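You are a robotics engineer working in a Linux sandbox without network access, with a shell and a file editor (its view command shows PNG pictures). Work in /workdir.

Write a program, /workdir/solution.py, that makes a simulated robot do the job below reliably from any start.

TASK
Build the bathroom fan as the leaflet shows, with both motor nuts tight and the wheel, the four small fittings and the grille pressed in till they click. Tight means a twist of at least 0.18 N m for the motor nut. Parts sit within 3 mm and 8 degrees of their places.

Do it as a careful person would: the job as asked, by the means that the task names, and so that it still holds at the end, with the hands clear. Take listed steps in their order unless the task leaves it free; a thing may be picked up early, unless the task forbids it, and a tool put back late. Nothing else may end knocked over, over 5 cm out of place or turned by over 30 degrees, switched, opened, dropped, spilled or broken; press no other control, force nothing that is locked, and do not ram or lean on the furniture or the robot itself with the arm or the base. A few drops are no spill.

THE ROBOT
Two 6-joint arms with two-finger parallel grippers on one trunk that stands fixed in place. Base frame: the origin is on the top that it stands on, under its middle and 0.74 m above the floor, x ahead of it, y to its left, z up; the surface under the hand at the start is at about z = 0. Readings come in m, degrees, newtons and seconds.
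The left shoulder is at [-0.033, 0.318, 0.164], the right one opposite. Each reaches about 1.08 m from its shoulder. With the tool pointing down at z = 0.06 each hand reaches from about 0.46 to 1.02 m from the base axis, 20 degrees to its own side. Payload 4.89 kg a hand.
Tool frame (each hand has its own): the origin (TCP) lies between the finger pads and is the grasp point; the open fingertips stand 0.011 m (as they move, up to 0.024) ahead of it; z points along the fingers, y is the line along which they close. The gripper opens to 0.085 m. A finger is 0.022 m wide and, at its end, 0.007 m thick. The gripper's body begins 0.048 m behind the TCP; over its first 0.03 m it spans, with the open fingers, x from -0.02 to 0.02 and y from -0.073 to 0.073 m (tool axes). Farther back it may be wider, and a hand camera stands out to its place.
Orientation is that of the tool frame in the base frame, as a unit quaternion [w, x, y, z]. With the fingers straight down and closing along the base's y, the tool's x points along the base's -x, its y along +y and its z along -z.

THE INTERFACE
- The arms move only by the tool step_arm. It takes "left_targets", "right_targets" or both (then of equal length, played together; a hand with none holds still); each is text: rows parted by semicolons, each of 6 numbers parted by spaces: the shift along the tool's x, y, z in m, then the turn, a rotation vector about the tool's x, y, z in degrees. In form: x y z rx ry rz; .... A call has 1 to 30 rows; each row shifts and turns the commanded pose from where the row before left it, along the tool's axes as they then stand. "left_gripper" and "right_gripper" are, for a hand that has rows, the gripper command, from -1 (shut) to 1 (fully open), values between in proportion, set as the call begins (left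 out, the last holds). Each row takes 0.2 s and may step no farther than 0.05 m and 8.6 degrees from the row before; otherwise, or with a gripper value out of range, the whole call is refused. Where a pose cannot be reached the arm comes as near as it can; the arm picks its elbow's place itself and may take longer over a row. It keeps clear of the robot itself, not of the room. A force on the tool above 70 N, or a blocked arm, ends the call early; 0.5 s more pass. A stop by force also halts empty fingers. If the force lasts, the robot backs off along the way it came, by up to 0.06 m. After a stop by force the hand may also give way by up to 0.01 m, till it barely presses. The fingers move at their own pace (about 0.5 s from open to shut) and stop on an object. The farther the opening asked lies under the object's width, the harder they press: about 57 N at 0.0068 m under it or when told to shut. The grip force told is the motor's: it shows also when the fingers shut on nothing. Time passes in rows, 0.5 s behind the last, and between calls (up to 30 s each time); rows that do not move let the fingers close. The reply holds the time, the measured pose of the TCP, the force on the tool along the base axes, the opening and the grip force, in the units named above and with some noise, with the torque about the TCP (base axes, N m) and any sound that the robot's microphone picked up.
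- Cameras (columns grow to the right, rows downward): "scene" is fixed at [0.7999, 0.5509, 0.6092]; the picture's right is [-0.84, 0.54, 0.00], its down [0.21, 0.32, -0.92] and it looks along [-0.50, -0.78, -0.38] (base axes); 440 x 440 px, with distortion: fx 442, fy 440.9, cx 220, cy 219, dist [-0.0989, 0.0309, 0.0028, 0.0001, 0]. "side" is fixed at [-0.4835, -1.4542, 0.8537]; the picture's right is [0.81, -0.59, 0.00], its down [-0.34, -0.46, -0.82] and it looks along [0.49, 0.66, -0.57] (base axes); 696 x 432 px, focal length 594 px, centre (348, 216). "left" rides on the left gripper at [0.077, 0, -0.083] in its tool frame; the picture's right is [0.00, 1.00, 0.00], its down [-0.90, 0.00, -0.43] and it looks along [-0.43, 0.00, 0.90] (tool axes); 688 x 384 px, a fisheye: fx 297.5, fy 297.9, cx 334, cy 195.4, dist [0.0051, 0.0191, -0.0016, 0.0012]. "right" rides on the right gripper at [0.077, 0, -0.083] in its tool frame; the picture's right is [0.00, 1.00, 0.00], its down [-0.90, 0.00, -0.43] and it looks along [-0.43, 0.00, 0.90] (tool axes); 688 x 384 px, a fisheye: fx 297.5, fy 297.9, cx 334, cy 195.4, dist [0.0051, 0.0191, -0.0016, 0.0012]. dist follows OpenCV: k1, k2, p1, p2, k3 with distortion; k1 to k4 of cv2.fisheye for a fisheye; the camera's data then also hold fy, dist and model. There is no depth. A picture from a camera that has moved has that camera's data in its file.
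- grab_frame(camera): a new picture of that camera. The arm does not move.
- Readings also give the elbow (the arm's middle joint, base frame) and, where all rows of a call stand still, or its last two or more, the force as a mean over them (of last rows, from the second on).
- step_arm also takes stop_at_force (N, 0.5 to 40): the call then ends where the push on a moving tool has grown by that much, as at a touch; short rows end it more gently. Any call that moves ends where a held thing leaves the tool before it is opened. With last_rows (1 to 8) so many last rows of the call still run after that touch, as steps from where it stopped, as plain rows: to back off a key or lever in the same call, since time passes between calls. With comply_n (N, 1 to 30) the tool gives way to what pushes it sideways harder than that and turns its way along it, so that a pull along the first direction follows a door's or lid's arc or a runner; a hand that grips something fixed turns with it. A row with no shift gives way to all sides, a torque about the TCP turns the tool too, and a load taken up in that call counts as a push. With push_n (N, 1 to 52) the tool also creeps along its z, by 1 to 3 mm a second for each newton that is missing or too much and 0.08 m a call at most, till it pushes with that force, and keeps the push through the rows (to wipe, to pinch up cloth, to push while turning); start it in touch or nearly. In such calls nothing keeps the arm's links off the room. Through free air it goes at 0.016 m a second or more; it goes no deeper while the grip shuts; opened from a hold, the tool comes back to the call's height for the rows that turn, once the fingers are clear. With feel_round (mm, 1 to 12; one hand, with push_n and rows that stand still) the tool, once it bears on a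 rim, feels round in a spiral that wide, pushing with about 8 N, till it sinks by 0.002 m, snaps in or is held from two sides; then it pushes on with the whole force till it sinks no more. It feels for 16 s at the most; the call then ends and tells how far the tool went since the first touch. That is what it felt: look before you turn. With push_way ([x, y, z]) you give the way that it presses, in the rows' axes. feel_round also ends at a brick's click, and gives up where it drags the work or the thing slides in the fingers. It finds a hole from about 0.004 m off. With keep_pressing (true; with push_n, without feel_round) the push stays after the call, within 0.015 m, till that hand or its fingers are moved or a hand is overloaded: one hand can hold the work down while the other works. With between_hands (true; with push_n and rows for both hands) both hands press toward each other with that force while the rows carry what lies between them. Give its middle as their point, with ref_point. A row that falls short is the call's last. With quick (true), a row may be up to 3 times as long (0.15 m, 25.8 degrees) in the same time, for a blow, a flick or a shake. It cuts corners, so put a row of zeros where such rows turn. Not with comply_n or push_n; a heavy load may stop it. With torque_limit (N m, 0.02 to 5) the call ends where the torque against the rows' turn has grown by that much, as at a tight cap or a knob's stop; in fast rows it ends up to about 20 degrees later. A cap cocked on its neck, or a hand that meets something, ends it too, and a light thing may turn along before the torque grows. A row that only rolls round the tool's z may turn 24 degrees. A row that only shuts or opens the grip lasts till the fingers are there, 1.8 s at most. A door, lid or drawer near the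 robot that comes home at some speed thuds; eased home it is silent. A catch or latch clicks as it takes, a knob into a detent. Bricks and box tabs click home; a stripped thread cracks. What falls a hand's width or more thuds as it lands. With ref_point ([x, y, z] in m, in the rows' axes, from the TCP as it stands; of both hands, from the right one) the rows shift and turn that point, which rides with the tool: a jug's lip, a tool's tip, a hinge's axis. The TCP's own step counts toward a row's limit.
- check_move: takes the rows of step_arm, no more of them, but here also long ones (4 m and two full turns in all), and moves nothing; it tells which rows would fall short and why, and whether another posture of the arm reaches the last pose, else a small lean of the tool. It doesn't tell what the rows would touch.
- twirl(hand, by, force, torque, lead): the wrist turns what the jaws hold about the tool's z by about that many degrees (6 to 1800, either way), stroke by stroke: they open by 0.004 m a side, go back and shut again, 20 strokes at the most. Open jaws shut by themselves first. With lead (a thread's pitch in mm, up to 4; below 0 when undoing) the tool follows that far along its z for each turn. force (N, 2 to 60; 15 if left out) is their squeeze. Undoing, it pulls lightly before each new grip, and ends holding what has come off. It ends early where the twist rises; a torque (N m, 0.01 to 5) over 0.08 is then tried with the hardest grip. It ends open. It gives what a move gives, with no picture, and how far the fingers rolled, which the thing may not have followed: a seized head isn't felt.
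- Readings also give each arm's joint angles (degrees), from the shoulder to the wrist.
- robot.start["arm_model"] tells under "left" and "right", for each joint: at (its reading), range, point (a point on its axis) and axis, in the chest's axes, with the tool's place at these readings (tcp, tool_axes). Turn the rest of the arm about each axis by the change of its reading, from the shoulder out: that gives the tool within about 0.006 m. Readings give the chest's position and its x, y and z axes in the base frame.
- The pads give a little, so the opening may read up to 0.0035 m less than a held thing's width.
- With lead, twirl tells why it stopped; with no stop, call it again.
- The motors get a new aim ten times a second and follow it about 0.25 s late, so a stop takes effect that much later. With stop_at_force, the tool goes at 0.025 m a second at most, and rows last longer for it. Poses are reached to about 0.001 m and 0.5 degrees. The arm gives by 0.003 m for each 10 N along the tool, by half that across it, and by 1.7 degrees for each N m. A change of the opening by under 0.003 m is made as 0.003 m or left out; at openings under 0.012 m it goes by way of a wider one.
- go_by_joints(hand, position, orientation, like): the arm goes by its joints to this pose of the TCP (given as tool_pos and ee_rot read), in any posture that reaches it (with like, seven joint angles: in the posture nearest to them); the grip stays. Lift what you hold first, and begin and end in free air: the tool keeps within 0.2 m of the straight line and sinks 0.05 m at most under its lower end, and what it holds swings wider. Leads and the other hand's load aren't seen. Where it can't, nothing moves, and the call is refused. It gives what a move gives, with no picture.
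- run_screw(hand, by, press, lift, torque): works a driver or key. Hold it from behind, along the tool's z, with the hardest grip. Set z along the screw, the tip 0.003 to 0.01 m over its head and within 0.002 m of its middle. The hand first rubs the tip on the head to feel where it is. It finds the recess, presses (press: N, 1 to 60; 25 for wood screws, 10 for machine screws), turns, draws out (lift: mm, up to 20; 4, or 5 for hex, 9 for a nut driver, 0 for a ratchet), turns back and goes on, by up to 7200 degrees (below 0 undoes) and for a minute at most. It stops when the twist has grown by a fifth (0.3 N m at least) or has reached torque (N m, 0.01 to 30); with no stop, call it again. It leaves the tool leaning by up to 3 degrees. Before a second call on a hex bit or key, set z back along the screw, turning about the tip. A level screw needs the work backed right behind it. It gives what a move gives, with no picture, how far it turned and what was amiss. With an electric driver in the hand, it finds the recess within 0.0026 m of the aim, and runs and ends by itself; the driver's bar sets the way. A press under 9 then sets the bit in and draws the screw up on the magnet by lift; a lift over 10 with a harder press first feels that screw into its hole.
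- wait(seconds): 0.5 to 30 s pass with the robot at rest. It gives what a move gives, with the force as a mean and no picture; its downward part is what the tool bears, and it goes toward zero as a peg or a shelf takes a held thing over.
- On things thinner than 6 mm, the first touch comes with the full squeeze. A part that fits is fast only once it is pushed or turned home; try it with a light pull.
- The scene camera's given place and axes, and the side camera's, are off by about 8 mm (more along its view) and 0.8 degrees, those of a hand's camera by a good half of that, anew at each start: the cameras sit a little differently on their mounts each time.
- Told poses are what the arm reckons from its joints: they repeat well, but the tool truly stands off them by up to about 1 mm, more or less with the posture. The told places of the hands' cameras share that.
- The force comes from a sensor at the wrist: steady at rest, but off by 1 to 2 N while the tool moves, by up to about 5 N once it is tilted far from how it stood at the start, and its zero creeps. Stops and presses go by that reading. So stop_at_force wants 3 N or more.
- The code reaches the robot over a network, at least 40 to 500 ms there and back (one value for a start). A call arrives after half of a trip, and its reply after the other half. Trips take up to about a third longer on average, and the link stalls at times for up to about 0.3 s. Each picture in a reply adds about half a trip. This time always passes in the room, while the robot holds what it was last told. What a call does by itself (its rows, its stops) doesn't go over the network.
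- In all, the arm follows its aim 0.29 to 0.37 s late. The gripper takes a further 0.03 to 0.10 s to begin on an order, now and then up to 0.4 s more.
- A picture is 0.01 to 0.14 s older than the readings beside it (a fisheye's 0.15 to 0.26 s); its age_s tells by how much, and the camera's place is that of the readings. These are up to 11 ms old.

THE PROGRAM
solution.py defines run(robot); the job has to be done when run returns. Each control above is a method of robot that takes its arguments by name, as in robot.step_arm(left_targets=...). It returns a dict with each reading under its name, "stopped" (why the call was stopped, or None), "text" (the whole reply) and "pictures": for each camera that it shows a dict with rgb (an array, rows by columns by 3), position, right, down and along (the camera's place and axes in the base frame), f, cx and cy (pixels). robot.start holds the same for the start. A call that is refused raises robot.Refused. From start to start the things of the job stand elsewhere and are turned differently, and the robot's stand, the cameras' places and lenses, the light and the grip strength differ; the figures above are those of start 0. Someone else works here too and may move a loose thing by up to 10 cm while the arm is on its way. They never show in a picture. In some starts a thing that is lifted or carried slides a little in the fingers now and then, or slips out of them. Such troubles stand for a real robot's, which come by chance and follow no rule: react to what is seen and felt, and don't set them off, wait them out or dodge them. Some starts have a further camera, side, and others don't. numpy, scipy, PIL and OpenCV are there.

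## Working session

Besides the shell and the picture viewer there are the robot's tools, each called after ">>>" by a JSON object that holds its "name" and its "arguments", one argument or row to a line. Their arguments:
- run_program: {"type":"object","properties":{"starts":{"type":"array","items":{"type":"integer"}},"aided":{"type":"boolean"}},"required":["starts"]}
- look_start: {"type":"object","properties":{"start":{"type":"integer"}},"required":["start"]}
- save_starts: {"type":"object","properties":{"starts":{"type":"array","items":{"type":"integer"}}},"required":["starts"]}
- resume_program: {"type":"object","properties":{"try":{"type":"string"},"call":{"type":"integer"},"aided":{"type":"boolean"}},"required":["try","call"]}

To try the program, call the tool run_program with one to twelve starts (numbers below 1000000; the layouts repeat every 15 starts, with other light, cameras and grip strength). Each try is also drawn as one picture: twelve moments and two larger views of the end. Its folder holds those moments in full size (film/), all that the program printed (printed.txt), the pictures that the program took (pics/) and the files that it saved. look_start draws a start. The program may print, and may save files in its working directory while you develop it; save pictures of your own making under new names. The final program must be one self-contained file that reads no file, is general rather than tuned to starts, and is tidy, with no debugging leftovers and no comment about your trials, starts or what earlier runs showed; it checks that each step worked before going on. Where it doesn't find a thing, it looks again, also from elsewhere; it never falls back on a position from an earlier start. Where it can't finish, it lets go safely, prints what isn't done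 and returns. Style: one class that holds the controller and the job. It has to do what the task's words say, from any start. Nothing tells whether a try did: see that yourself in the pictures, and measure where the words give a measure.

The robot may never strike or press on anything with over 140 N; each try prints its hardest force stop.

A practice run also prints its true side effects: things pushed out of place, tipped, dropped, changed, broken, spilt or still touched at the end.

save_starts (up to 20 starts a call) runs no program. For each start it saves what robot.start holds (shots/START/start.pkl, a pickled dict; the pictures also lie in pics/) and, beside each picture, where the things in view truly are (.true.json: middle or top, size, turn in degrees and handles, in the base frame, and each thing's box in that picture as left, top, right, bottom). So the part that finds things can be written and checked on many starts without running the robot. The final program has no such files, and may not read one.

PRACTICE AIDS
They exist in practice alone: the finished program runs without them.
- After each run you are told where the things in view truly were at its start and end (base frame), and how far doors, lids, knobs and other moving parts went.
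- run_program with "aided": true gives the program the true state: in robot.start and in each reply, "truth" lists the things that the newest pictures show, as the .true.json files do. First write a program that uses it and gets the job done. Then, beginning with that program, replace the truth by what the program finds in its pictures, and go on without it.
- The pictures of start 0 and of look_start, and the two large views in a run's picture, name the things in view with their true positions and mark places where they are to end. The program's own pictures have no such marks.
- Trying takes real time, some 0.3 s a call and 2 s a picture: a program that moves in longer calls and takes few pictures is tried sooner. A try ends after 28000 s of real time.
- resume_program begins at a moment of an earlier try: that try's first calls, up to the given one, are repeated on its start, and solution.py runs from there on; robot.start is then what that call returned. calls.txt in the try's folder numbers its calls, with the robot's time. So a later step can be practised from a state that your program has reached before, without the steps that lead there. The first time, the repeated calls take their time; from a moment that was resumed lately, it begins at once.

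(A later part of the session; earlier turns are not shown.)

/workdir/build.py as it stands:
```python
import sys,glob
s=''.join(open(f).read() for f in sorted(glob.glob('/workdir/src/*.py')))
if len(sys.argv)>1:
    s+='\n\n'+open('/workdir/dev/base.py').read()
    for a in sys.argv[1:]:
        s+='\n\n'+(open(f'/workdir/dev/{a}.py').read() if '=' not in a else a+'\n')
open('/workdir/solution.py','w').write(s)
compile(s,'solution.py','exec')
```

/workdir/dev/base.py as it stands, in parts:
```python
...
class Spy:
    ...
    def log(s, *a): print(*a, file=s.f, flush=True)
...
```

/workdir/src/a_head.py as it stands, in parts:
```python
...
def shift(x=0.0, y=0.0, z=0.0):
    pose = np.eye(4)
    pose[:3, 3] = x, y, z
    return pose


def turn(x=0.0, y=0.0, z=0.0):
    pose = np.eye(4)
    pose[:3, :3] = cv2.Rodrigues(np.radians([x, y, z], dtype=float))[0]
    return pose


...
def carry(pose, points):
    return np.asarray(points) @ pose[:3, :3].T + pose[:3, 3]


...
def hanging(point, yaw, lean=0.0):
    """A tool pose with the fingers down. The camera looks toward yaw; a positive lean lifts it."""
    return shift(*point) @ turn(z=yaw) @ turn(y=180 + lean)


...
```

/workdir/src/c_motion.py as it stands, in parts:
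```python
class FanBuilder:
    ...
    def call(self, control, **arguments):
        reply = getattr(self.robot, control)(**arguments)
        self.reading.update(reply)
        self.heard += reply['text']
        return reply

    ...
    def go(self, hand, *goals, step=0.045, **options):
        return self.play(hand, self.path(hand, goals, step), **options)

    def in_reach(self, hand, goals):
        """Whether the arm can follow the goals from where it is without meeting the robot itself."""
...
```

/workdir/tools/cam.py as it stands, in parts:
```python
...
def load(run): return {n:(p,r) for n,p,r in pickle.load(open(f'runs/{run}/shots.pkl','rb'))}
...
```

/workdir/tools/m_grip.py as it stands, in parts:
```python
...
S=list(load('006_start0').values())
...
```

```bash
cd /workdir && cat dev/base.py dev/e1.py tools/cam.py tools/core0.py tools/m_grip.py
```

```text
import pickle, time, traceback, re
def f3(v, k=1000, n=1): return '[' + ' '.join('%.*f' % (n, x * k) for x in np.ravel(v)) + ']'
def fp(T): return 'None' if T is None else f3(T[:3, 3]) + ' yaw %.1f z%s' % (yaw_of(T), f3(T[:3, 2], 1, 2))
KNOWN = re.compile(r'^(time_s|left_|right_|chest|right joints|left joints|truth)')
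class Spy:
    def __init__(s, robot):
        s.r = robot; s.start = robot.start; s.Refused = robot.Refused; s.n = 0; s.shots = []; s.truth = robot.start.get('truth'); s.f = open('log.txt', 'w')
    def log(s, *a): print(*a, file=s.f, flush=True)
    def __getattr__(s, name):
        def f(**kw):
            r = getattr(s.r, name)(**kw); s.n += 1
            if r.get('truth'): s.truth = r['truth']
            if name == 'grab_frame':
                s.shots.append((str(s.n), r['pictures'][kw['camera']], {k: v for k, v in r.items() if k != 'pictures'}))
                s.log(s.n, 'pic', kw['camera']); return r
            if name == 'check_move':
                s.log(s.n, 'check', r['text'][:150]); return r
            h = kw.get('hand') or ('left' if 'left_targets' in kw else 'right')
            o = {k: (round(v, 3) if isinstance(v, float) else v) for k, v in kw.items() if not k.endswith('targets') and k != 'hand'}
            w, x, y, z = r[h + '_ee_rot']; T = shift(*r[h + '_tool_pos']); T[:3, :3] = Rotation.from_quat([x, y, z, w]).as_matrix()
            extra = [l for l in r['text'].split('\n') if not KNOWN.match(l)]
            s.log(s.n, 't%.0f' % r['time_s'], h[0].upper(), name if name != 'step_arm' else 'x%d' % (kw[h + '_targets'].count(';') + 1), o or '', fp(T), 'F', f3(r[h + '_ft_force'], 1), 'Tz %.2f' % r[h + '_ft_torque'][2],
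                  'g %.1f/%.0f' % (r[h + '_finger_gap'] * 1000, r[h + '_grasp_force']), *extra)
            return r
        return f
    def save(s): pickle.dump(s.shots, open('shots.pkl', 'wb'))
def run(robot):
    spy = Spy(robot)
    try: main(spy)
    except Exception:
        spy.log(traceback.format_exc()); print(traceback.format_exc()[-600:])
    finally: spy.save()
CAMP=np.array([0.077,0,-0.083]); ALONG=np.array([-0.43,0,0.903])
def look(t,yaw,lean,d):
    T=hanging([0,0,0],yaw,lean); T[:3,3]=np.array(t)-T[:3,:3]@(ALONG*d+CAMP); return T
def main(r):
    b=FanBuilder(r)
    def pic(h,*T,**k):
        if T: b.go(h,*T,**k)
        b.go(h,b.aim[h]); b.call('grab_frame',camera=h)
    H=hanging
    for yaw in (-90,-170): 
        T=look((0.147,-0.971,0.014),yaw,-35,0.17); T[2,3]=max(T[2,3],.06); pic('right',H(T[:3,3]+[0,0,.1],yaw,-35),T)
    T=look((0.44,-0.949,0.04),20,-35,0.2);T[2,3]=0.125; pic('right',H([0.25,-0.97,0.2],0),T)
    T=look((0.383,-0.19,0.01),-90,-35,0.17)
    b.go('left',H([0.45,0.25,0.35],-20))
    pic('right',H([0.35,-0.8,0.25],0),H([0.42,-0.4,0.25],0),H([0.42,-0.1,0.25],-60),T)
    pic('right',H([0.35,-0.1,0.2],-60),look((0.265,-0.13,0.008),-100,-30,0.17))
    pic('right',H([0.28,-0.15,0.2],-60),H([0.265,-0.13,0.08],-60))
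    b.go('right',H([0.4,-0.15,0.2],0))
    b.go('right',H([0.42,-0.15,0.16],0),opening=0.034)
    T=look((0.42,-0.15,0.21),-90,-55,0.25)
    pic('left',H([0.42,0.15,0.3],-90),T)
    b.go('right',H([0.42,-0.15,0.16],-90+180)); pic('left')
    b.go('right',H([0.42,-0.15,0.16],-90)); pic('left')
    b.go('right',H([0.42,-0.15,0.16],-90),opening=0.085); pic('left')
import numpy as np, cv2, pickle
from scipy.spatial.transform import Rotation as Rot
def camR(p): return np.stack([p['right'],p['down'],p['along']],1)
def project(p,X):
    X=np.asarray(X,float)
    c=(X-np.array(p['position']))@camR(p)
    fy=p.get('fy',p['f'])
    if p.get('model')=='fisheye':
        r=np.hypot(c[...,0],c[...,1]); th=np.arctan2(r,c[...,2]); k=p['dist']; t2=th*th
        d=th*(1+t2*(k[0]+t2*(k[1]+t2*(k[2]+t2*k[3]))))/np.maximum(r,1e-12)
        return np.stack([p['cx']+p['f']*c[...,0]*d,p['cy']+fy*c[...,1]*d],-1)
    x=c[...,0]/c[...,2];y=c[...,1]/c[...,2]
    if 'dist' in p:
        k1,k2,p1,p2,k3=p['dist']; r2=x*x+y*y; g=1+r2*(k1+r2*(k2+r2*k3))
        x,y=x*g+2*p1*x*y+p2*(r2+2*x*x),y*g+p1*(r2+2*y*y)+2*p2*x*y
    return np.stack([p['cx']+p['f']*x,p['cy']+fy*y],-1)
def ray(p,uv):
    uv=np.asarray(uv,float)
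    x=(uv[...,0]-p['cx'])/p['f'];y=(uv[...,1]-p['cy'])/p.get('fy',p['f'])
    if p.get('model')=='fisheye':
        d=np.hypot(x,y);th=d.copy();k=p['dist']
        for i in range(12):
            t2=th*th; th=d/(1+t2*(k[0]+t2*(k[1]+t2*(k[2]+t2*k[3]))))
        s=np.sin(th)/np.maximum(d,1e-12)
        c=np.stack([x*s,y*s,np.cos(th)],-1)
    else:
        c=np.stack([x,y,np.ones_like(x)],-1); c/=np.linalg.norm(c,axis=-1,keepdims=True)
    return c@camR(p).T
def onz(p,uv,z):
    d=ray(p,uv);o=np.array(p['position']); return o+d*((z-o[2])/d[...,2])[...,None]
def ortho(p,c,ax,ay,w,h,res):
    xs=(np.arange(int(w/res))-(int(w/res)-1)/2)*res; ys=(np.arange(int(h/res))-(int(h/res)-1)/2)*res
    X=np.array(c)+xs[None,:,None]*np.array(ax)+ys[:,None,None]*np.array(ay)
    uv=project(p,X).astype(np.float32)
    return cv2.remap(p['rgb'],uv[...,0],uv[...,1],cv2.INTER_CUBIC)
def load(run): return {n:(p,r) for n,p,r in pickle.load(open(f'runs/{run}/shots.pkl','rb'))}
def tri(obs):
    A=np.zeros((3,3));b=np.zeros(3)
    for p,uv in obs:
        d=ray(p,uv);M=np.eye(3)-np.outer(d,d);A+=M;b+=M@np.array(p['position'])
    X=np.linalg.solve(A,b)
    return X,[np.round(project(p,X)-uv,1) for p,uv in obs]
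def show(name,im): cv2.imwrite(f'/workdir/view/{name}.png',np.ascontiguousarray(im[:,:,::-1]))
"""offline prototype of the shape model + edge fit"""
import numpy as np, cv2
from scipy.spatial.transform import Rotation as Rot
from cam import project, ray, camR, load, show, onz, tri, ortho
def box(x0,x1,y0,y1,z0,z1,col): return ('box',np.array([x0,y0,z0])/1e3,np.array([x1,y1,z1])/1e3,np.array(col,float))
def cyl(u,v,r,w0,w1,col,ri=0.,axis=2): return ('cyl',np.array([u,v,r,ri,w0,w1])/1e3,axis,np.array(col,float))
def frame(cx,cy,hx,hy,t,z0,z1,col):
    return [box(cx-hx-t,cx-hx,cy-hy-t,cy+hy+t,z0,z1,col),box(cx+hx,cx+hx+t,cy-hy-t,cy+hy+t,z0,z1,col),
            box(cx-hx-t,cx+hx+t,cy-hy-t,cy-hy,z0,z1,col),box(cx-hx-t,cx+hx+t,cy+hy,cy+hy+t,z0,z1,col)]
PERM={0:[1,2,0],1:[2,0,1],2:[0,1,2]}
def cast(shape,o,D):
    n=len(D);T=np.full(n,np.inf);N=np.zeros((n,3));C=np.zeros((n,3))
    D=np.where(np.abs(D)<1e-9,1e-9,D)
    for s in shape:
        if s[0]=='box':
            a=(s[1]-o)/D;b=(s[2]-o)/D;lo=np.minimum(a,b);t=lo.max(1)
            m=(t<np.maximum(a,b).min(1))&(t>0)&(t<T)
            k=lo[m].argmax(1);nn=np.zeros((m.sum(),3));nn[np.arange(len(k)),k]=-np.sign(D[m,k])
            T[m]=t[m];N[m]=nn;C[m]=s[3]
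        else:
            u,v,r,ri,w0,w1=s[1];pm=PERM[s[2]];oo=o[pm]-[u,v,0];d=D[:,pm]
            a=d[:,0]**2+d[:,1]**2;b=d[:,:2]@oo[:2];c=oo[0]**2+oo[1]**2
            for rr,sg in ((r,-1),(ri,1)):
                if rr<=0: continue
                q=b*b-a*(c-rr*rr);t=(-b+sg*np.sqrt(np.maximum(q,0)))/a;w=oo[2]+t*d[:,2]
                m=(q>0)&(t>0)&(w>w0)&(w<w1)&(t<T)
                nn=np.zeros((m.sum(),3));nn[:,pm[:2]]=-sg*(oo[:2]+t[m,None]*d[m,:2])/rr
                T[m]=t[m];N[m]=nn;C[m]=s[3]
            t=(np.where(d[:,2]<0,w1,w0)-oo[2])/d[:,2];rad=np.hypot(oo[0]+t*d[:,0],oo[1]+t*d[:,1])
            m=(t>0)&(rad<r)&(rad>=ri)&(t<T)
            nn=np.zeros((m.sum(),3));nn[:,pm[2]]=-np.sign(d[m,2]);T[m]=t[m];N[m]=nn;C[m]=s[3]
    return T,N,C
def outline(shape,o,step,counts=None):
    P=[];Tn=[];cs=[]
    def cnt(L,mn):
        k=counts[len(cs)] if counts is not None else max(mn,int(L/step)); cs.append(k); return k
    def seg(a,b):
        L=np.linalg.norm(b-a);k=cnt(L,0 if L<0.0015 else 1)
        if k: P.append(a+(b-a)*((np.arange(k)+.5)/k)[:,None]);Tn.append(np.tile((b-a)/L,(k,1)))
    for s in shape:
        if s[0]=='box':
            for ax in range(3):
                i,j=PERM[ax][:2]
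                for p in (1,2):
                    for q in (1,2):
                        a=s[1].copy();a[i]=s[p][i];a[j]=s[q][j];b=a.copy();b[ax]=s[2][ax];seg(a,b)
        else:
            u,v,r,ri,w0,w1=s[1];inv=np.argsort(PERM[s[2]]);oo=o[PERM[s[2]]]-[u,v,0]
            for rr in (r,ri):
                if rr<=0: continue
                for w in (w0,w1):
                    k=cnt(6.28*rr,12);a=np.arange(k)*2*np.pi/k
                    P.append(np.stack([u+rr*np.cos(a),v+rr*np.sin(a),np.full(k,w)],1)[:,inv]);Tn.append(np.stack([-np.sin(a),np.cos(a),0*a],1)[:,inv])
            da=np.arccos(min(1,r/max(np.hypot(*oo[:2]),1e-9)))
            for a in np.arctan2(oo[1],oo[0])+np.array([da,-da]):
                e=np.array([u+r*np.cos(a),v+r*np.sin(a),w0]);f=e.copy();f[2]=w1;seg(e[inv],f[inv])
    return np.vstack(P),np.vstack(Tn),cs
GROUND=np.array([165,140,100.])
def shade(N,C,hit,R):
    up=(N@R.T)[:,2]
    return np.where(hit[:,None],C*(0.62+0.38*np.clip(up,-0.5,1))[:,None],GROUND)
def edges(shape,pose,pic,step=0.003,mincon=18):
    R,t=pose;o=R.T@(pic['position']-t)
    P,T,cs=outline(shape,o,step)
    V=P-o;L=np.linalg.norm(V,axis=1);V/=L[:,None];S=np.cross(V,T);sn=np.linalg.norm(S,axis=1);S/=np.maximum(sn,1e-9)[:,None]
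    e=0.002
    ta,na,ca=cast(shape,o,V+e*S);tb,nb,cb=cast(shape,o,V-e*S)
    near=np.minimum(ta,tb)
    d=shade(na,ca,np.isfinite(ta),R)-shade(nb,cb,np.isfinite(tb),R);dn=np.linalg.norm(d,axis=1)
    W=P@R.T+t;uv=project(pic,W);n=project(pic,W+1e-4*S@R.T)-uv;tg=project(pic,W+1e-4*T@R.T)-uv
    tg/=np.maximum(np.linalg.norm(tg,axis=1),1e-12)[:,None];nn=np.stack([-tg[:,1],tg[:,0]],1);nn*=np.sign((nn*n).sum(1))[:,None]
    h,w=pic['rgb'].shape[:2]
    ok=(np.abs(near-L)<0.007)&(np.maximum(ta,tb)>L-0.0015)&(dn>mincon)&(sn>0.3)&(uv[:,0]>6)&(uv[:,0]<w-7)&(uv[:,1]>6)&(uv[:,1]<h-7)&(np.hypot(uv[:,0]-pic['cx'],uv[:,1]-pic['cy'])<325)
    if 'mask' in pic:
        ui=np.clip(uv.round().astype(int),0,[w-1,h-1]);ok&=~pic['mask'][ui[:,1],ui[:,0]]
    i=np.flatnonzero(ok)
    return dict(i=i,cs=cs,P=P[i],uv=uv[i],n=nn[i],d=d[i]/dn[i,None],o=o)
def search(pic,E,L):
    if 'f32' not in pic: pic['f32']=pic['rgb'].astype(np.float32)
    s=np.arange(-L-1,L+1.01,0.5);n=E['n'];tg=np.stack([-n[:,1],n[:,0]],1)
    prof=0
    for k in (-1,0,1):
        g=(E['uv'][:,None]+s[None,:,None]*n[:,None]+k*tg[:,None]).astype(np.float32)
        prof=prof+cv2.remap(pic['f32'],g[...,0],g[...,1],cv2.INTER_CUBIC)/3
    v=(prof*E['d'][:,None]).sum(2);g=v[:,2:]-v[:,:-2];s=s[1:-1]
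    pk=np.zeros_like(g,bool);pk[:,1:-1]=(g[:,1:-1]>=g[:,2:])&(g[:,1:-1]>g[:,:-2])
    sc=np.where(pk&(g>4),np.sqrt(np.maximum(g,0))*np.exp(-0.5*(s/(0.7*L))**2),0);k=np.clip(sc.argmax(1),1,len(s)-2);r=np.arange(len(k))
    a,b,c=g[r,k-1],g[r,k],g[r,k+1];off=s[k]+0.5*np.clip(0.5*(a-c)/np.minimum(a-2*b+c,-1e-6),-1,1)
    return off,np.where(sc[r,k]>0,np.clip(b/25,0,1),0)
def q2R(q): return Rot.from_quat([q[1],q[2],q[3],q[0]]).as_matrix()
def recal(p,x):
    q=dict(p);R=camR(p);q['position']=p['position']+R@x[:3];R=R@Rot.from_rotvec(x[3:6]).as_matrix()
    q['right'],q['down'],q['along']=R.T
    if len(x)>6: q['f']=p['f']*(1+x[6]);q['fy']=p['fy']*(1+x[6])
    return q
def fmask(p):
    m=np.zeros(p['rgb'].shape[:2],np.uint8)
    cv2.fillPoly(m,[np.array([[190,235],[228,235],[230,290],[200,384],[25,384],[75,305],[140,295]]),np.array([[418,235],[455,235],[505,300],[575,305],[615,384],[440,384],[418,290]])],1)
    p['mask']=m>0
def overlay(pic,Es,z=2,roi=None,gam=0.7):
    im=(255*(pic['rgb']/255.)**gam).astype(np.uint8);im=cv2.resize(im,None,fx=z,fy=z,interpolation=cv2.INTER_CUBIC)
    for E in Es:
        for u in E['uv']: cv2.circle(im,tuple((((u+.5)*z-.5)*8).round().astype(int).tolist()),7,(255,0,255),-1,cv2.LINE_AA,3)
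    if roi is not None: im=cv2.getRectSubPix(im,(int(2*roi[2]*z),int(2*roi[2]*z)),(roi[0]*z,roi[1]*z))
    return im
def Rz(a): return Rot.from_euler('z',a,degrees=True).as_matrix()
def gfit(build,x0,sig,pics,Ls=(8,6,4,3,2,2),step=0.003,verbose=True):
    """build(x)->(list of (shape,pose)), camera correction; x: dict"""
    keys=list(sig);x=dict(x0)
    for L in Ls:
        objs,cx=build(x);data=[]
        for p in pics:
            q=recal(p,cx)
            for j,(sh,po) in enumerate(objs):
                E=edges(sh,po,q,step)
                if len(E['i'])<3: continue
                off,w=search(q,E,L);data.append((p,j,E,E['uv']+off[:,None]*E['n'],w))
        def res(x):
            objs,cx=build(x);out=[]
            for p,j,E,tgt,w in data:
                sh,(R,t)=objs[j]
                key=(j,id(p));sk=np.concatenate([np.r_[s[1],s[2]] for s in sh])
                if key not in cache or not np.array_equal(cache[key][0],sk): cache[key]=(sk,outline(sh,E['o'],step,E['cs'])[0][E['i']])
                out.append(((project(recal(p,cx),cache[key][1]@R.T+t)-tgt)*E['n']).sum(1))
            return np.concatenate(out)
        cache={};w=np.concatenate([d[4] for d in data]);r0=res(x)
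        J=np.stack([(res({**x,k:x[k]+sig[k]*1e-3})-r0)/1e-3 for k in keys],1)
        pr=np.array([(x[k]-x0[k])/sig[k] for k in keys]);dx=np.zeros(len(keys))
        for it in range(8):
            r=r0+J@dx;ww=w/(1+(r/(L*0.25))**2)
            H=J.T@(J*ww[:,None])+np.eye(len(keys))*0.25;dx=-np.linalg.solve(H,J.T@(ww*r0)+0.25*pr)
        for k,d in zip(keys,dx): x[k]+=d*sig[k]
    r=r0+J@dx
    if verbose:
        sd=np.sqrt(np.diag(np.linalg.inv(H)))*0.5
        print('n',len(r),'found %.2f'%np.mean(w>0),'mad %.2f'%np.median(np.abs(r[w>0])),' '.join('%s=%.2f(%.2f)'%(k,x[k],s*sig[k]) for k,s in zip(keys,sd)))
    return x
import sys; sys.path.insert(0,'tools')
from m_parts import *
S=list(load('006_start0').values())
c=pickle.load(open('view/cal2.pkl','rb'));cx=camx(c)
def oh(p,t,ax,ay,w,h,res,gam=0.5,st=10):
    im=ortho(p,t,ax,ay,w,h,res);im=(255*(im/255.)**gam).astype(np.uint8)
    for g in range(-200,201,st):
        u=int(round(g/1e3/res+im.shape[1]/2-.5));v=int(round(g/1e3/res+im.shape[0]/2-.5))
        if 0<=u<im.shape[1]: im[::5,u]=(255,0,0);cv2.putText(im,str(g),(u,10),0,.3,(255,255,0))
        if 0<=v<im.shape[0]: im[v,::5]=(255,0,0);cv2.putText(im,str(g-60),(0,v),0,.3,(255,255,0))
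    return im
ims=[]
for k,ax in((6,0),(7,1)):
    p,r=S[k];R=q2R(r['right_ee_rot']);t=np.array(r['right_tool_pos'])
    ims.append(oh(p,t-0.06*R[:,2],R[:,ax],R[:,2],.24,.2,.0004,st=20))
show('a',np.hstack(ims))
def run(shape,x0,pics,z,Ls=(6,4,3,2,2),fixed=(),step=0.0015):
    b=lambda x:([(shape(type('o',(),x)),(Rz(x.get('w',0)),np.array([x['x'],x['y'],z])/1e3))],cx)
    gfit(b,x0,{k:2 for k in x0 if k not in fixed},pics,Ls,step)
O=(230,105,50)
run(lambda g:[cyl(0,0,g.r,g.z0,g.z1,O,g.ri),cyl(0,0,g.rs,0,g.z0,(150,60,30))],dict(x=146.6,y=-971.3,r=12,z0=8,z1=28,ri=5.5,rs=8),[S[0][0],S[1][0]]+[S4['gland%d'%j][0] for j in range(3)],0)
run(lambda g:[cyl(0,0,g.r,0,g.z1,(170,120,30)),cyl(0,0,g.ri,0,g.z1+.05,(20,20,20))],dict(x=264.5,y=-130.3,r=13,z1=15,ri=3),[S[4][0],S[5][0]],0)
run(lambda g:[box(-g.hx,g.hx,-g.hy,g.hy,g.z0,g.z1,(220,220,220))],dict(x=382.3,y=-300.3,w=-90,hx=111,hy=106,z0=8,z1=13.5),[S[3][0]]+[S4['grille%d'%j][0] for j in range(5)],6,step=.004)
```

```bash
cd /workdir && python3 - <<'E'
s=open('tools/m_grip.py').read()
s=s.replace("for k,ax in((6,0),(7,1)):\n    p,r=S[k];R=q2R(r['right_ee_rot']);t=np.array(r['right_tool_pos'])","for k,ax,yw,t in((6,0,0,(0.42,-0.15,0.16)),(7,1,90,(0.4203,-0.1503,0.1587))):\n    p,r=S[k];R=Rz(yw)@np.diag([-1,1,-1.]);t=np.array(t)")
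open('tools/m_grip.py','w').write(s)
E
timeout 500 python3 tools/m_grip.py 2>&1 | tail -20; cat shots/0/pics/000_side.true.json 2>/dev/null | head -c 2500; ls shots/0 shots/0/pics
```

```text
n 590 found 0.99 mad 0.43 x=146.69(0.03) y=-971.35(0.03) r=11.97(0.03) z0=8.41(0.09) z1=27.67(0.04) ri=5.59(0.04) rs=7.32(0.09)
n 221 found 0.97 mad 0.60 x=264.09(0.04) y=-131.31(0.10) r=12.87(0.05) z1=13.87(0.11) ri=2.95(0.07)
n 1007 found 0.93 mad 0.21 x=382.22(0.03) y=-300.26(0.03) w=-90.05(0.02) hx=111.07(0.03) hy=106.01(0.04) z0=6.67(0.09) z1=13.21(0.03)
{"time_s": 0.0, "things": [{"name": "fan housing", "centre": [0.35, -0.568, 0.041], "size": [0.209, 0.19, 0.082], "yaw": -86.0, "tilt": 0, "foot_top_z": [0.0, 0.082], "box": [349, 167, 462, 256]}, {"name": "motor mount", "centre": [0.095, -0.319, 0.006], "size": [0.022, 0.022, 0.012], "yaw": -152.0, "tilt": 0, "foot_top_z": [0.0, 0.012]}, {"name": "fan motor", "centre": [0.325, -0.855, 0.038], "size": [0.15, 0.052, 0.064], "yaw": -90.0, "tilt": 0, "foot_top_z": [0.006, 0.07], "box": [456, 257, 518, 299]}, {"name": "motor mount", "centre": [0.083, -0.178, 0.006], "size": [0.022, 0.022, 0.012], "yaw": 159.0, "tilt": 0, "foot_top_z": [0.0, 0.012], "box": [231, 186, 240, 194]}, {"name": "duct collar", "centre": [0.44, -0.949, 0.051], "size": [0.042, 0.084, 0.09], "yaw": -124.0, "tilt": 0, "foot_top_z": [0.006, 0.096], "box": [532, 253, 578, 294]}, {"name": "motor nut", "centre": [0.265, -0.13, 0.008], "size": [0.026, 0.026, 0.015], "yaw": -90.0, "tilt": 0, "foot_top_z": [0.0, 0.015]}, {"name": "motor capacitor", "centre": [0.308, -0.976, 0.019], "size": [0.025, 0.025, 0.037], "yaw": -60.0, "tilt": 90, "foot_top_z": [0.006, 0.031], "box": [514, 308, 535, 325]}, {"name": "motor nut", "centre": [0.233, -0.373, 0.014], "size": [0.026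, 0.026, 0.015], "yaw": 159.0, "tilt": 0, "foot_top_z": [0.006, 0.021], "box": [317, 196, 327, 205]}, {"name": "blower wheel", "centre": [0.432, -0.825, 0.019], "size": [0.1, 0.1, 0.026], "yaw": -90.0, "tilt": 0, "foot_top_z": [0.006, 0.032], "box": [484, 240, 531, 275]}, {"name": "fan grille", "centre": [0.383, -0.3, 0.023], "size": [0.222, 0.212, 0.033], "yaw": -90.0, "tilt": 0, "foot_top_z": [0.006, 0.039], "box": [322, 145, 397, 201]}, {"name": "fan receptacle", "centre": [0.242, -0.805, 0.021], "size": [0.024, 0.02, 0.03], "yaw": -90.0, "tilt": 0, "foot_top_z": [0.006, 0.036], "box": [433, 274, 449, 293]}, {"name": "cable gland", "centre": [0.147, -0.971, 0.014], "size": [0.025, 0.024, 0.028], "yaw": 29.0, "tilt": 0, "foot_top_z": [0.0, 0.028], "box": [459, 344, 474, 361]}, {"name": "humidity sensor", "centre": [0.242, -0.97, 0.022], "size": [0.036, 0.02, 0.032], "yaw": -90.0, "tilt": 0, "foot_top_z": [0.006, 0.038], "box": [489, 316, 512, 341]}, {"name": "orange crew t-shirt", "centre": [0.192, 0.143, 0.044], "corners": [[0.127, -0.005, 0.007], [0.277, 0.042, 0.002], [0.255, 0.218, 0.061], [0.102, 0.214, 0.003]], "top_z": 0.144, "own_corners": [[0.098, 0.135, 0.003], [0.202, 0.162, 0.002], [0.111, 0.014, 0.012], [0.123, 0.202, 0.shots/0:
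pics
start.pkl

shots/0/pics:
000_left.json
000_left.png
000_left.true.json
000_right.json
000_right.png
000_right.true.json
000_scene.json
000_scene.png
000_scene.true.json
000_side.json
000_side.png
000_side.true.json
```

View /workdir/view/a.png

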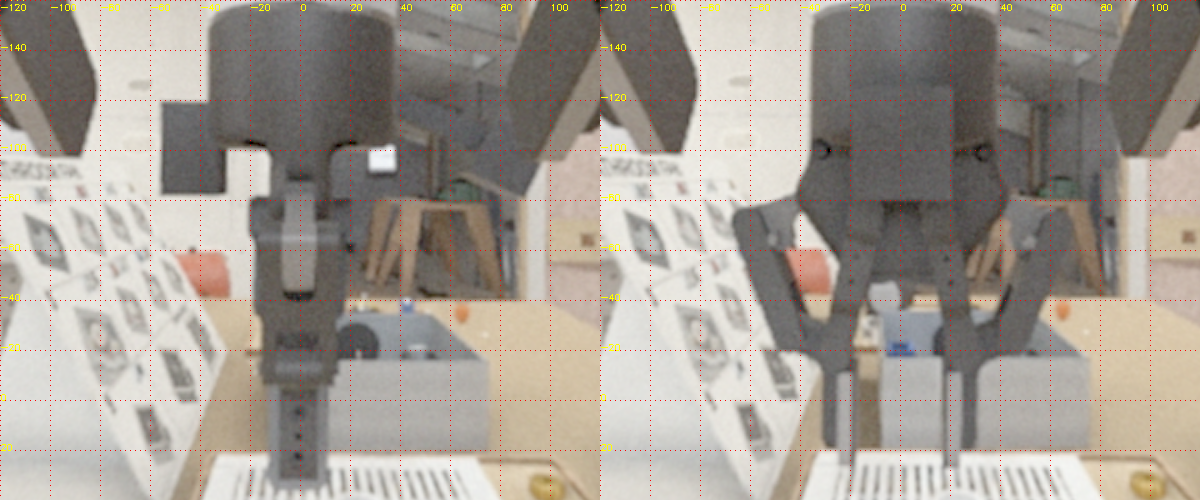

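```bash
cd /workdir && python3 - <<'E'
import json
d=json.load(open('shots/0/pics/000_side.true.json'))
for t in d['things'][13:]: print(str(t)[:400])
print([k for k in d])
E
```

```text
{'name': 'orange crew t-shirt', 'centre': [0.192, 0.143, 0.044], 'corners': [[0.127, -0.005, 0.007], [0.277, 0.042, 0.002], [0.255, 0.218, 0.061], [0.102, 0.214, 0.003]], 'top_z': 0.144, 'own_corners': [[0.098, 0.135, 0.003], [0.202, 0.162, 0.002], [0.111, 0.014, 0.012], [0.123, 0.202, 0.001]], 'lies_open': 0.12, 'neck': [0.302, 0.111, 0.004], 'box': [180, 90, 259, 160]}
{'name': 'fan parts board', 'centre': [0.35, -0.89, 0.006], 'size': [0.27, 0.3, 0.012], 'yaw': -90.0, 'tilt': 0, 'foot_top_z': [0.0, 0.012], 'box': [410, 234, 601, 363]}
{'name': 'fan grille board', 'centre': [0.35, -0.3, 0.006], 'size': [0.27, 0.3, 0.012], 'yaw': -90.0, 'tilt': 0, 'foot_top_z': [0.0, 0.012], 'box': [296, 143, 398, 220]}
['time_s', 'things']
```

```bash
cd /workdir && cat tools/truth_table.py && python3 - <<'E'
import json,glob,numpy as np
for s in range(15):
    T={}
    for f in glob.glob(f'shots/{s}/pics/*.true.json'):
        for t in json.load(open(f))['things']: T[(t['name'],tuple(t['centre']))]=t
    rs=[(t['name'][6],round(float(np.hypot(t['centre'][0]-.06,t['centre'][1]+.42)),2)) for t in T.values() if t['name'] in('motor mount','motor nut')]
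    h=[t for t in T.values() if t['name']=='fan housing'][0]
    ly=[t['name'].split()[-1][:3] for t in T.values() if t.get('tilt',0)>20]
    print(s,h['centre'][:2],h['yaw'],sorted(rs),ly)
E
cat tools/m_house.py | head -40
```

```text
import json,glob,pickle,sys
for s in range(15):
    t={}
    allt=[]
    for f in glob.glob(f'shots/{s}/pics/*.true.json'):
        for th in json.load(open(f))['things']:
            key=(th['name'],tuple(th['centre']))
            if key not in t: t[key]=th
    st=pickle.load(open(f'shots/{s}/start.pkl','rb'))
    print('== start',s,'L',st['left_tool_pos'],'R',st['right_tool_pos'],list(st['pictures']), st['chest position'])
    for k in sorted(t):
        th=t[k]
        print('   %-22s'%th['name'],th['centre'],th.get('size'),th.get('yaw'),th.get('tilt'),th.get('foot_top_z'))
0 [0.35, -0.568] -86.0 [('m', 0.11), ('m', 0.24), ('n', 0.18), ('n', 0.36)] ['cap']
1 [0.355, -0.613] -82.0 [('m', 0.13), ('m', 0.35), ('n', 0.18), ('n', 0.19)] ['cap', 'rec']
2 [0.348, -0.606] -94.0 [('m', 0.33), ('m', 0.36), ('n', 0.19), ('n', 0.28)] ['cap', 'rec']
3 [0.334, -0.601] 24.0 [('m', 0.2), ('m', 0.34), ('n', 0.17), ('n', 0.18)] ['cap', 'sen']
4 [0.304, -0.58] 168.0 [('m', 0.2), ('m', 0.35), ('n', 0.14), ('n', 0.18)] ['cap', 'rec']
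5 [0.355, -0.595] 150.0 [('m', 0.14), ('m', 0.34), ('n', 0.12), ('n', 0.18)] ['cap', 'rec']
6 [0.357, -0.603] 151.0 [('m', 0.14), ('m', 0.32), ('n', 0.18), ('n', 0.23)] ['cap', 'sen']
7 [0.368, -0.596] -88.0 [('m', 0.3), ('m', 0.34), ('n', 0.17), ('n', 0.19)] ['nut', 'cap', 'rec']
8 [0.319, -0.634] 93.0 [('m', 0.17), ('m', 0.25), ('n', 0.15), ('n', 0.18)] ['rec', 'sen']
9 [0.349, -0.59] 76.0 [('m', 0.28), ('m', 0.36), ('n', 0.15), ('n', 0.18)] ['cap', 'rec']
10 [0.312, -0.601] -22.0 [('m', 0.26), ('m', 0.3), ('n', 0.18), ('n', 0.18)] ['cap']
11 [0.312, -0.581] 90.0 [('m', 0.22), ('m', 0.33), ('n', 0.18), ('n', 0.28)] ['rec']
12 [0.293, -0.583] -161.0 [('m', 0.18), ('m', 0.3), ('n', 0.17), ('n', 0.18)] ['cap', 'rec', 'sen']
13 [0.315, -0.605] -17.0 [('m', 0.14), ('m', 0.36), ('n', 0.19), ('n', 0.29)] ['rec', 'sen']
14 [0.317, -0.599] -40.0 [('m', 0.18), ('m', 0.35), ('n', 0.18), ('n', 0.29)] ['sen']
import sys; sys.path.insert(0,'tools')
from core0 import *
import pickle
S=load('003_start0');S4=load('004_start0')
pics=[S['house%d'%k][0] for k in range(11)]
for p in pics: fmask(p)
G=(170,175,180);K=(30,30,30)
def shape(x):
    g=type('o',(),x)
    sh=frame(0,0,g.hx-g.t,g.hy-g.t,g.t,0,g.H,G)+[box(-g.hx,g.hx,-g.hy,g.hy,0,g.fl,(140,145,150))]
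    for n,sx,sy in (('a',1,-1),('b',-1,-1),('c',1,1),('d',-1,1)):
        cx,cy=sx*x[n+'x'],sy*x[n+'y']
        sh.append(box(cx-x[n+'px'],cx+x[n+'px'],cy-x[n+'py'],cy+x[n+'py'],g.fl,x[n+'z'],K))
    sh.append(cyl(g.ax,-g.ay,g.aro,g.az,g.at,(200,205,210),g.ari))
    sh+=frame(-g.bx,-g.by,g.bix,g.biy,g.bw,g.bz,g.bt,(200,195,180))
    sh+=frame(g.cx,g.cy,g.cix,g.ciy,g.cw,g.cz,g.ct,(30,70,170))
    sh.append(cyl(-g.dx,g.dy,g.dro,g.dz,g.dt,(80,80,80),g.dri))
    for s in (-1,1):
        sh+=[cyl(s*g.sx,0,g.br,g.fl,g.bh,(200,200,200)),cyl(s*g.sx,0,g.sr,g.bh,g.sh,(250,250,250))]
    sh.append(cyl(0,g.oz,g.orad,g.hx-g.t-0.3,g.hx+0.3,K,axis=0))
    return sh
def build(x):
    return [(shape(x),(Rz(x['yaw']),np.array([x['x'],x['y'],0])/1e3))],np.r_[np.array([x['c0'],x['c1'],x['c2']])/1e3,np.radians([x['r0'],x['r1'],x['r2']]),x['f']/100]
x0=pickle.load(open('view/cal0.pkl','rb'))
geo=dict(fl=2,ax=60,ay=69,bx=60,by=69,cx=60,cy=69,dx=60,dy=69,apx=21,apy=19,bpx=21,bpy=19,cpx=21,cpy=19,dpx=21,dpy=19,az=40,bz=40,cz=40,dz=40,aro=13,ari=9.5,at=48,bix=12.5,biy=10.5,bw=3,bt=50,cix=18.5,ciy=10.5,cw=3,ct=50,dro=16,dri=13,dt=50,sx=61,br=9,bh=16,sr=3,sh=46,oz=43,orad=30)
x0.update(geo)
sig=dict(x=5,y=5,yaw=2,c0=3,c1=3,c2=3,r0=.5,r1=.5,r2=.5,hx=1,hy=1,t=1,H=2,**{k:2 for k in geo});sig['fl']=0.2
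x=gfit(build,x0,sig,pics,(10,8,8,6,6,4,3),0.004,False)
x=gfit(build,x,sig,pics,(3,2,2),0.003)
pickle.dump(x,open('view/cal1.pkl','wb'))
o,cx=build(x)
ims=[overlay(q,[edges(*o[0],q,0.003)],2,(u,190,190)) for q,u in [(recal(pics[k],cx),u) for k,u in ((1,400),(4,340))]]
show('a',np.hstack(ims))
```

```bash
cd /workdir && python3 - <<'E'
import pickle
for f in ('cal1','cal2'):
    print(f,{k:round(float(v),2) for k,v in pickle.load(open(f'view/{f}.pkl','rb')).items()})
E
sed -n 1,200p runs/006_start0/log.txt | cut -c1-200 | head -12; python3 - <<'E'
import pickle
st=pickle.load(open('/workdir/shots/0/start.pkl','rb'))
print({k:(type(v).__name__) for k,v in st.items()}); print({k:(v if k!='rgb' else v.shape) for k,v in st['pictures']['right'].items()}); print(st['arm_model']['right']['range'])
E
```

```text
cal1 {'hx': 100.19, 'hy': 95.22, 't': 2.5, 'H': 79.37, 'yaw': -86.4, 'x': 348.82, 'y': -563.94, 'c0': 5.76, 'c1': 0.65, 'c2': 2.9, 'r0': -0.4, 'r1': -0.18, 'r2': -0.03, 'f': 0.0, 'fl': 1.55, 'ax': 60.17, 'ay': 70.5, 'bx': 59.89, 'by': 70.23, 'cx': 60.29, 'cy': 70.11, 'dx': 59.87, 'dy': 72.03, 'apx': 21.83, 'apy': 17.74, 'bpx': 21.6, 'bpy': 17.51, 'cpx': 21.41, 'cpy': 17.45, 'dpx': 21.43, 'dpy': 19.52, 'az': 43.57, 'bz': 37.64, 'cz': 46.57, 'dz': 37.14, 'aro': 12.64, 'ari': 9.01, 'at': 46.43, 'bix': 12.4, 'biy': 10.39, 'bw': 3.16, 'bt': 46.34, 'cix': 18.62, 'ciy': 10.59, 'cw': 2.9, 'ct': 46.63, 'dro': 16.3, 'dri': 14.47, 'dt': 46.88, 'sx': 62.28, 'br': 9.03, 'bh': 17.02, 'sr': 1.84, 'sh': 43.58, 'oz': 38.21, 'orad': 30.93}
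cal2 {'c0': 5.9, 'c1': 2.05, 'c2': 2.18, 'r0': -0.22, 'r1': -0.27, 'r2': -0.13, 'sx': 241.19, 'sy': -970.29, 'sw': -90.29, 'rx': 241.29, 'ry': -805.48, 'rw': -89.98, 'gx': 146.63, 'gy': -971.27, 'gw': 0.0, 'wx': 431.21, 'wy': -825.48, 'ww': 0.0, 'gr': 11.64, 'gi': 5.52, 'wz': 21.74, 'wi': 45.79, 'hr': 8.95, 'hi': 3.01}
1 t4 R x19  [147.1 -934.0 74.1] yaw -90.2 z[0.00 -0.57 -0.82] F [0.7 -0.6 -0.8] Tz -0.06 g 85.1/0
2 t6 R x1  [147.2 -934.0 74.3] yaw -90.2 z[0.00 -0.57 -0.82] F [0.7 -0.7 -0.5] Tz -0.05 g 85.1/0
3 pic right
4 t9 R x13  [184.0 -965.0 74.1] yaw -169.8 z[-0.56 -0.10 -0.82] F [-3.1 -2.2 0.8] Tz -0.12 g 85.1/0
5 t10 R x1  [183.8 -964.8 73.8] yaw -169.8 z[-0.56 -0.10 -0.82] F [-2.9 -2.2 0.9] Tz -0.14 g 85.1/0
6 pic right
7 t17 R x30  [324.5 -971.1 157.1] yaw 11.5 z[0.33 0.07 -0.94] F [1.8 -0.3 -0.2] Tz 0.04 g 85.1/0
8 t18 R x3  [380.3 -971.6 125.3] yaw 20.2 z[0.54 0.20 -0.82] F [1.7 -0.3 -0.3] Tz 0.07 g 85.1/0
9 t19 R x1  [380.1 -971.7 125.3] yaw 20.1 z[0.54 0.19 -0.82] F [1.8 -0.5 -0.2] Tz 0.09 g 85.1/0
10 pic right
11 t22 L x8  [449.5 250.2 349.5] yaw -20.0 z[-0.00 -0.01 -1.00] F [-0.5 -0.4 0.1] Tz -0.02 g 85.1/0
12 t28 R x30  [397.2 -133.1 136.4] yaw -78.6 z[0.08 -0.37 -0.93] F [0.3 -0.2 -1.2] Tz -0.02 g 85.1/0
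{'stopped': 'NoneType', 'text': 'str', 'time_s': 'float', 'left_tool_pos': 'list', 'left_ee_rot': 'list', 'left_ft_force': 'list', 'left_ft_torque': 'list', 'left_finger_gap': 'float', 'left_grasp_force': 'float', 'left_joint angles': 'list', 'left_elbow': 'list', 'right_tool_pos': 'list', 'right_ee_rot': 'list', 'right_ft_force': 'list', 'right_ft_torque': 'list', 'right_finger_gap': 'float', 'right_grasp_force': 'float', 'right_joint angles': 'list', 'right_elbow': 'list', 'chest position': 'list', 'chest axes': 'list', 'pictures': 'dict', 'arm_model': 'dict'}
{'position': array([ 0.13  , -0.9174,  0.4403]), 'right': array([1.e-04, 1.e+00, 4.e-04]), 'down': array([ 9.032e-01, -3.000e-04,  4.293e-01]), 'along': array([ 4.293e-01,  4.000e-04, -9.032e-01]), 'f': 297.5, 'cx': 334.0, 'cy': 195.4, 'fy': 297.9, 'dist': array([ 0.0051,  0.0191, -0.0016,  0.0012]), 'model': 'fisheye', 'age_s': 0.163, 'rgb': (384, 688, 3)}
[[-170.0, 170.0], [-95.0, 112.0], [0.0, 0.0], [2.0, 164.0], [-66.0, 273.0], [-170.0, 170.0], [-175.0, 175.0]]
```

```bash
cd /workdir && cat > dev/mlib.py <<'E'
def tipof(g): return 0.011+np.sqrt(0.0575**2-(0.037-(0.0854-g)/2)**2)-0.044
CAMP=np.array([0.077,0,-0.083]); ALONG=np.array([-0.43,0,0.903])
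def look(t,yaw,lean,d):
    T=hanging([0,0,0],yaw,lean); T[:3,3]=np.array(t)-T[:3,:3]@(ALONG*d+CAMP); return T
HS=shift(0.3492,-0.5638,0)@turn(z=-86.4); HY=-86.4
def hp(x,y,z): return carry(HS,np.array([x,y,z])/1000)
def at(p,yaw,w,lean=0): return hanging(p,yaw,lean)@shift(z=-tipof(w))
def up(T,z):
    T=T.copy();T[2,3]=z;return T
class M(FanBuilder):
    def pic(b,h='right'):
        b.go(h,b.aim[h]); b.call('grab_frame',camera=h)
    def tr(b,name,near=None,cam='side'):
        b.call('grab_frame',camera=cam)
        c=[t for t in b.robot.truth if name in t['name']]
        if near is not None: c.sort(key=lambda t:norm(np.array(t['centre'][:2])-near[:2]))
        for t in c: b.robot.log('  truth',t['name'],t['centre'],t['yaw'],t['tilt'],t['foot_top_z'],{k:v for k,v in t.items() if k not in('name','centre','yaw','tilt','foot_top_z','box','size')})
        return c[0] if c else None
    def pick(b,h,T,w,hi=0.17):
        b.go(h,up(b.aim[h],max(hi,b.aim[h][2,3])),up(T,hi),up(T,T[2,3]+.04),opening=min(.085,w+.016)); b.go(h,T,T,step=.02)
        b.go(h,T,T,opening=0); b.go(h,up(T,hi))
    def put(b,h,T,w,hi=0.17):
        b.go(h,up(T,hi),up(T,T[2,3]+.01)); b.go(h,up(T,T[2,3]-.004),stop_at_force=4); b.go(h,b.aim[h],b.aim[h],opening=w+.012); b.go(h,up(T,hi))
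E
cat > dev/m1.py <<'E'
def main(r):
    b=M(r);H=hanging
    b.go('right',H([0.1,-0.9,0.35],-20),H([-0.16,-0.78,0.35],-45))
    b.go('left',H([0.3,-0.2,0.22],-90))
    for p,w,dest in (((0.0945,-0.319,0.002),.022,(0.36,-0.08,0.002)),((0.2325,-0.373,0.010),.026,(0.44,-0.08,0.004))):
        ok=None
        for lean in (0,15,25,35,45):
            for yaw in (-110,-90,-130,-150,-70):
                T=at(np.array(p)+[0,0,.011*np.sin(np.radians(lean))],yaw,w,lean)
                if ok is None and b.in_reach('left',[up(T,.17),T]): ok=(T,yaw,lean)
        T,yaw,lean=ok; r.log('grasp',yaw,lean)
        b.pick('left',T,w); b.pic('left')
        b.put('left',at(np.array(dest)+[0,0,.011*np.sin(np.radians(lean))],-90,w,lean),w)
    b.go('left',H([0.38,0.2,0.3],-20))
    b.go('right',H([0.1,-0.9,0.3],-20),H([0.35,-0.7,0.25],0),H([0.35,-0.4,0.25],0))
    for near,sx in (((0.36,-0.08),1),((0.083,-0.178),-1)):
        b.go('right',H([0.35,-0.2,0.2],0),H([near[0],near[1],0.17],20))
        t=b.tr('mount',np.array(near),'right')
        b.pick('right',at([*t['centre'][:2],0.003],20,.022),.022); b.pic()
        yaw=HY+(180 if sx<0 else 0)
        b.go('right',H([0.35,-0.3,0.17],0),up(at(hp(62*sx,0,0),yaw,.022),.17),at(hp(62*sx,0,55),yaw,.022)); b.pic()
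        b.go('right',at(hp(62*sx,0,15),yaw,.022),stop_at_force=8); b.pic()
        b.go('right',b.aim['right'],b.aim['right'],opening=.032)
        b.go('right',up(b.aim['right'],.17)); b.pic(); b.tr('mount',None,'right')
    b.go('right',H([0.325,-0.855,0.17],-90)); t=b.tr('fan motor',None,'right')
    b.pick('right',at([0.3243,-0.8553,0.022],-90,.052),.052,.2); b.pic()
    b.go('right',up(at(hp(0,0,0),HY,.052),.2),at(hp(0,0,16+30),HY,.052)); b.pic()
    b.go('right',at(hp(0,0,16),HY,.052),stop_at_force=12); b.pic()
    b.go('right',b.aim['right'],b.aim['right'],opening=.066)
    b.go('right',up(b.aim['right'],.17)); b.pic(); b.tr('motor',None,'right')
E
python3 build.py mlib m1
```

```text
(no output)
```

>>> {"name": "run_program", "arguments": {
  "starts": [0],
  "aided": true
}}

```text
start 0: the program ran to its end; ended at 7 s after 20 calls; force stops 0; side effects: none; picture: runs/007_start0/film.png
truly, at the start (base frame, m): fan housing middle [0.35, -0.568, 0.041], turned -86.0 degrees; motor mount middle [0.095, -0.319, 0.006], turned -152.0 degrees; fan motor middle [0.325, -0.855, 0.038], turned -90.0 degrees; motor mount middle [0.083, -0.178, 0.006], turned 159.0 degrees; duct collar middle [0.44, -0.949, 0.051], turned -124.0 degrees; motor nut middle [0.265, -0.13, 0.008], turned -90.0 degrees; motor capacitor middle [0.308, -0.976, 0.019], turned -60.0 degrees; motor nut middle [0.233, -0.373, 0.014], turned 159.0 degrees; blower wheel middle [0.432, -0.825, 0.019], turned -90.0 degrees; fan grille middle [0.383, -0.3, 0.023], turned -90.0 degrees; fan receptacle middle [0.242, -0.805, 0.021], turned -90.0 degrees; cable gland middle [0.147, -0.971, 0.014], turned 29.0 degrees; humidity sensor middle [0.242, -0.97, 0.022],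 turned -90.0 degrees; orange crew t-shirt middle [0.192, 0.143, 0.044], its own corners (two of the hem, then the upper outer ends) [[0.098, 0.135, 0.003], [0.202, 0.162, 0.002], [0.111, 0.014, 0.012], [0.123, 0.202, 0.001]], the middle of its top edge [0.302, 0.111, 0.004], 12% lying open; fan parts board middle [0.35, -0.89, 0.006], turned -90.0 degrees; fan grille board middle [0.35, -0.3, 0.006], turned -90.0 degrees
truly, at the end (base frame, m): fan housing middle [0.35, -0.568, 0.041], turned -86.0 degrees; motor mount middle [0.095, -0.319, 0.006], turned -152.0 degrees; fan motor middle [0.325, -0.855, 0.038], turned -90.0 degrees; motor mount middle [0.083, -0.178, 0.006], turned 159.0 degrees; duct collar middle [0.44, -0.949, 0.051], turned -124.0 degrees; motor nut middle [0.265, -0.13, 0.008], turned -90.0 degrees; motor capacitor middle [0.308, -0.976, 0.019], turned -60.0 degrees; motor nut middle [0.233, -0.373, 0.014], turned 159.0 degrees; blower wheel middle [0.432, -0.825, 0.019], turned -90.0 degrees; fan grille middle [0.383, -0.3, 0.023], turned -90.0 degrees; fan receptacle middle [0.242, -0.805, 0.021], turned -90.0 degrees; cable gland middle [0.147, -0.971, 0.014], turned 29.0 degrees; humidity sensor middle [0.242, -0.97, 0.022], turned -90.0 degrees; fan grille board middle [0.35, -0.3, 0.006], turned -90.0 degrees; orange crew t-shirt middle [0.192, 0.143, 0.044], its own corners (two of the hem, then the upper outer ends) [[0.098, 0.135, 0.003], [0.202, 0.162, 0.002], [0.111, 0.014, 0.012], [0.123, 0.202, 0.001]], the middle of its top edge [0.302, 0.111, 0.004], 12% lying open
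Traceback (most recent call last):
  File "solution.py", line 234, in run
    try: main(spy)
         ~~~~^^^^^
  File "solution.py", line 275, in main
    T,yaw,lean=ok; r.log('grasp',yaw,lean)
    ^^^^^^^^^^
TypeError: cannot unpack non-iterable NoneType object
```

```bash
cd /workdir && cut -c1-260 runs/007_start0/log.txt | head -24; grep -rn "check" runs/005_start0/log.txt | cut -c1-220 | head -30; ls runs/005_start0
```

```text
1 t3 R x10  [-160.2 -779.8 350.1] yaw -45.0 z[0.00 0.00 -1.00] F [0.8 -1.0 -0.9] Tz 0.00 g 85.1/0
2 t6 L x11  [299.7 -200.2 220.6] yaw -90.0 z[0.00 0.00 -1.00] F [-0.6 0.7 0.3] Tz 0.00 g 85.1/0
3 check left hand would fall short: row 7, 8, 9, 10 (row 7: the arm would meet the other arm; short by 0.018 m and 0.0 degrees; no clear posture reaches the l
4 check left hand would fall short: row 7, 8, 9, 10 (row 7: the arm would meet the other arm; short by 0.016 m and 0.0 degrees; no clear posture reaches the l
5 check left hand would fall short: row 7, 8, 9, 10 (row 7: the arm would meet the other arm; short by 0.015 m and 0.0 degrees; no clear posture reaches the l
6 check left hand would fall short: row 8, 9, 10, 11, 12 (row 8: the arm would meet the other arm; short by 0.011 m and 3.0 degrees; no clear posture reaches 
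7 check left hand would fall short: row 6, 7, 8, 9, 10 (row 6: the arm would meet the other arm; short by 0.006 m and 1.0 degrees; no clear posture reaches th
8 check left hand would fall short: row 6, 7, 8, 9, 10 (row 6: the arm would meet the other arm; short by 0.022 m and 2.0 degrees; no clear posture reaches th
9 check left hand would fall short: row 6, 7, 8, 9, 10 (row 6: the arm would meet the other arm; short by 0.022 m and 1.0 degrees; no clear posture reaches th
10 check left hand would fall short: row 7, 8, 9, 10, 11 (row 7: the arm would meet the other arm; short by 0.021 m and 4.0 degrees; no clear posture reaches t
11 check left hand would fall short: row 10, 11, 12, 13, 14 (row 10: the arm would meet the other arm; short by 0.023 m and 6.0 degrees; no clear posture reach
12 check left hand would fall short: row 6, 7, 8, 9, 10 (row 6: the arm would meet the other arm; short by 0.018 m and 2.0 degrees; no clear posture reaches th
13 check left hand would fall short: row 6, 7, 8, 9, 10 (row 6: the arm would meet the other arm; short by 0.042 m and 5.0 degrees; no clear posture reaches th
14 check left hand would fall short: row 6, 7, 8, 9, 10 (row 6: the arm would meet the other arm; short by 0.041 m and 4.0 degrees; no clear posture reaches th
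15 check left hand would fall short: row 7, 8, 9, 10, 11, 12 (row 7: the arm would meet the other arm; short by 0.013 m and 2.0 degrees; no clear posture reach
16 check left hand would fall short: row 10, 11, 12, 13, 14, 15 (row 10: the arm would meet the other arm; short by 0.009 m and 2.0 degrees; no clear posture r
17 check left hand would fall short: row 6, 7, 8, 9, 10 (row 6: the arm would meet the other arm; short by 0.036 m and 5.0 degrees; no clear posture reaches th
18 check left hand would fall short: row 8, 9, 10, 11, 12, 13, 14 (row 8: the arm would meet the other arm; short by 0.011 m and 2.0 degrees; no clear posture 
19 check left hand would fall short: row 10, 11, 12, 13, 14, 15, 16 (row 10: the arm would meet the other arm; short by 0.013 m and 4.0 degrees; no clear postu
20 check left hand would fall short: row 10, 11, 12, 13, 14, 15, 16, 17 (row 10: the arm would meet the other arm; short by 0.014 m and 4.0 degrees; no clear p
Traceback (most recent call last):
  File "solution.py", line 234, in run
    try: main(spy)
         ~~~~^^^^^
calls.txt
film
film.png
l0.png
l1.png
l2.png
l3.png
log.txt
pics
printed.txt
s.png
sc.png
shots.pkl
solution.py
```

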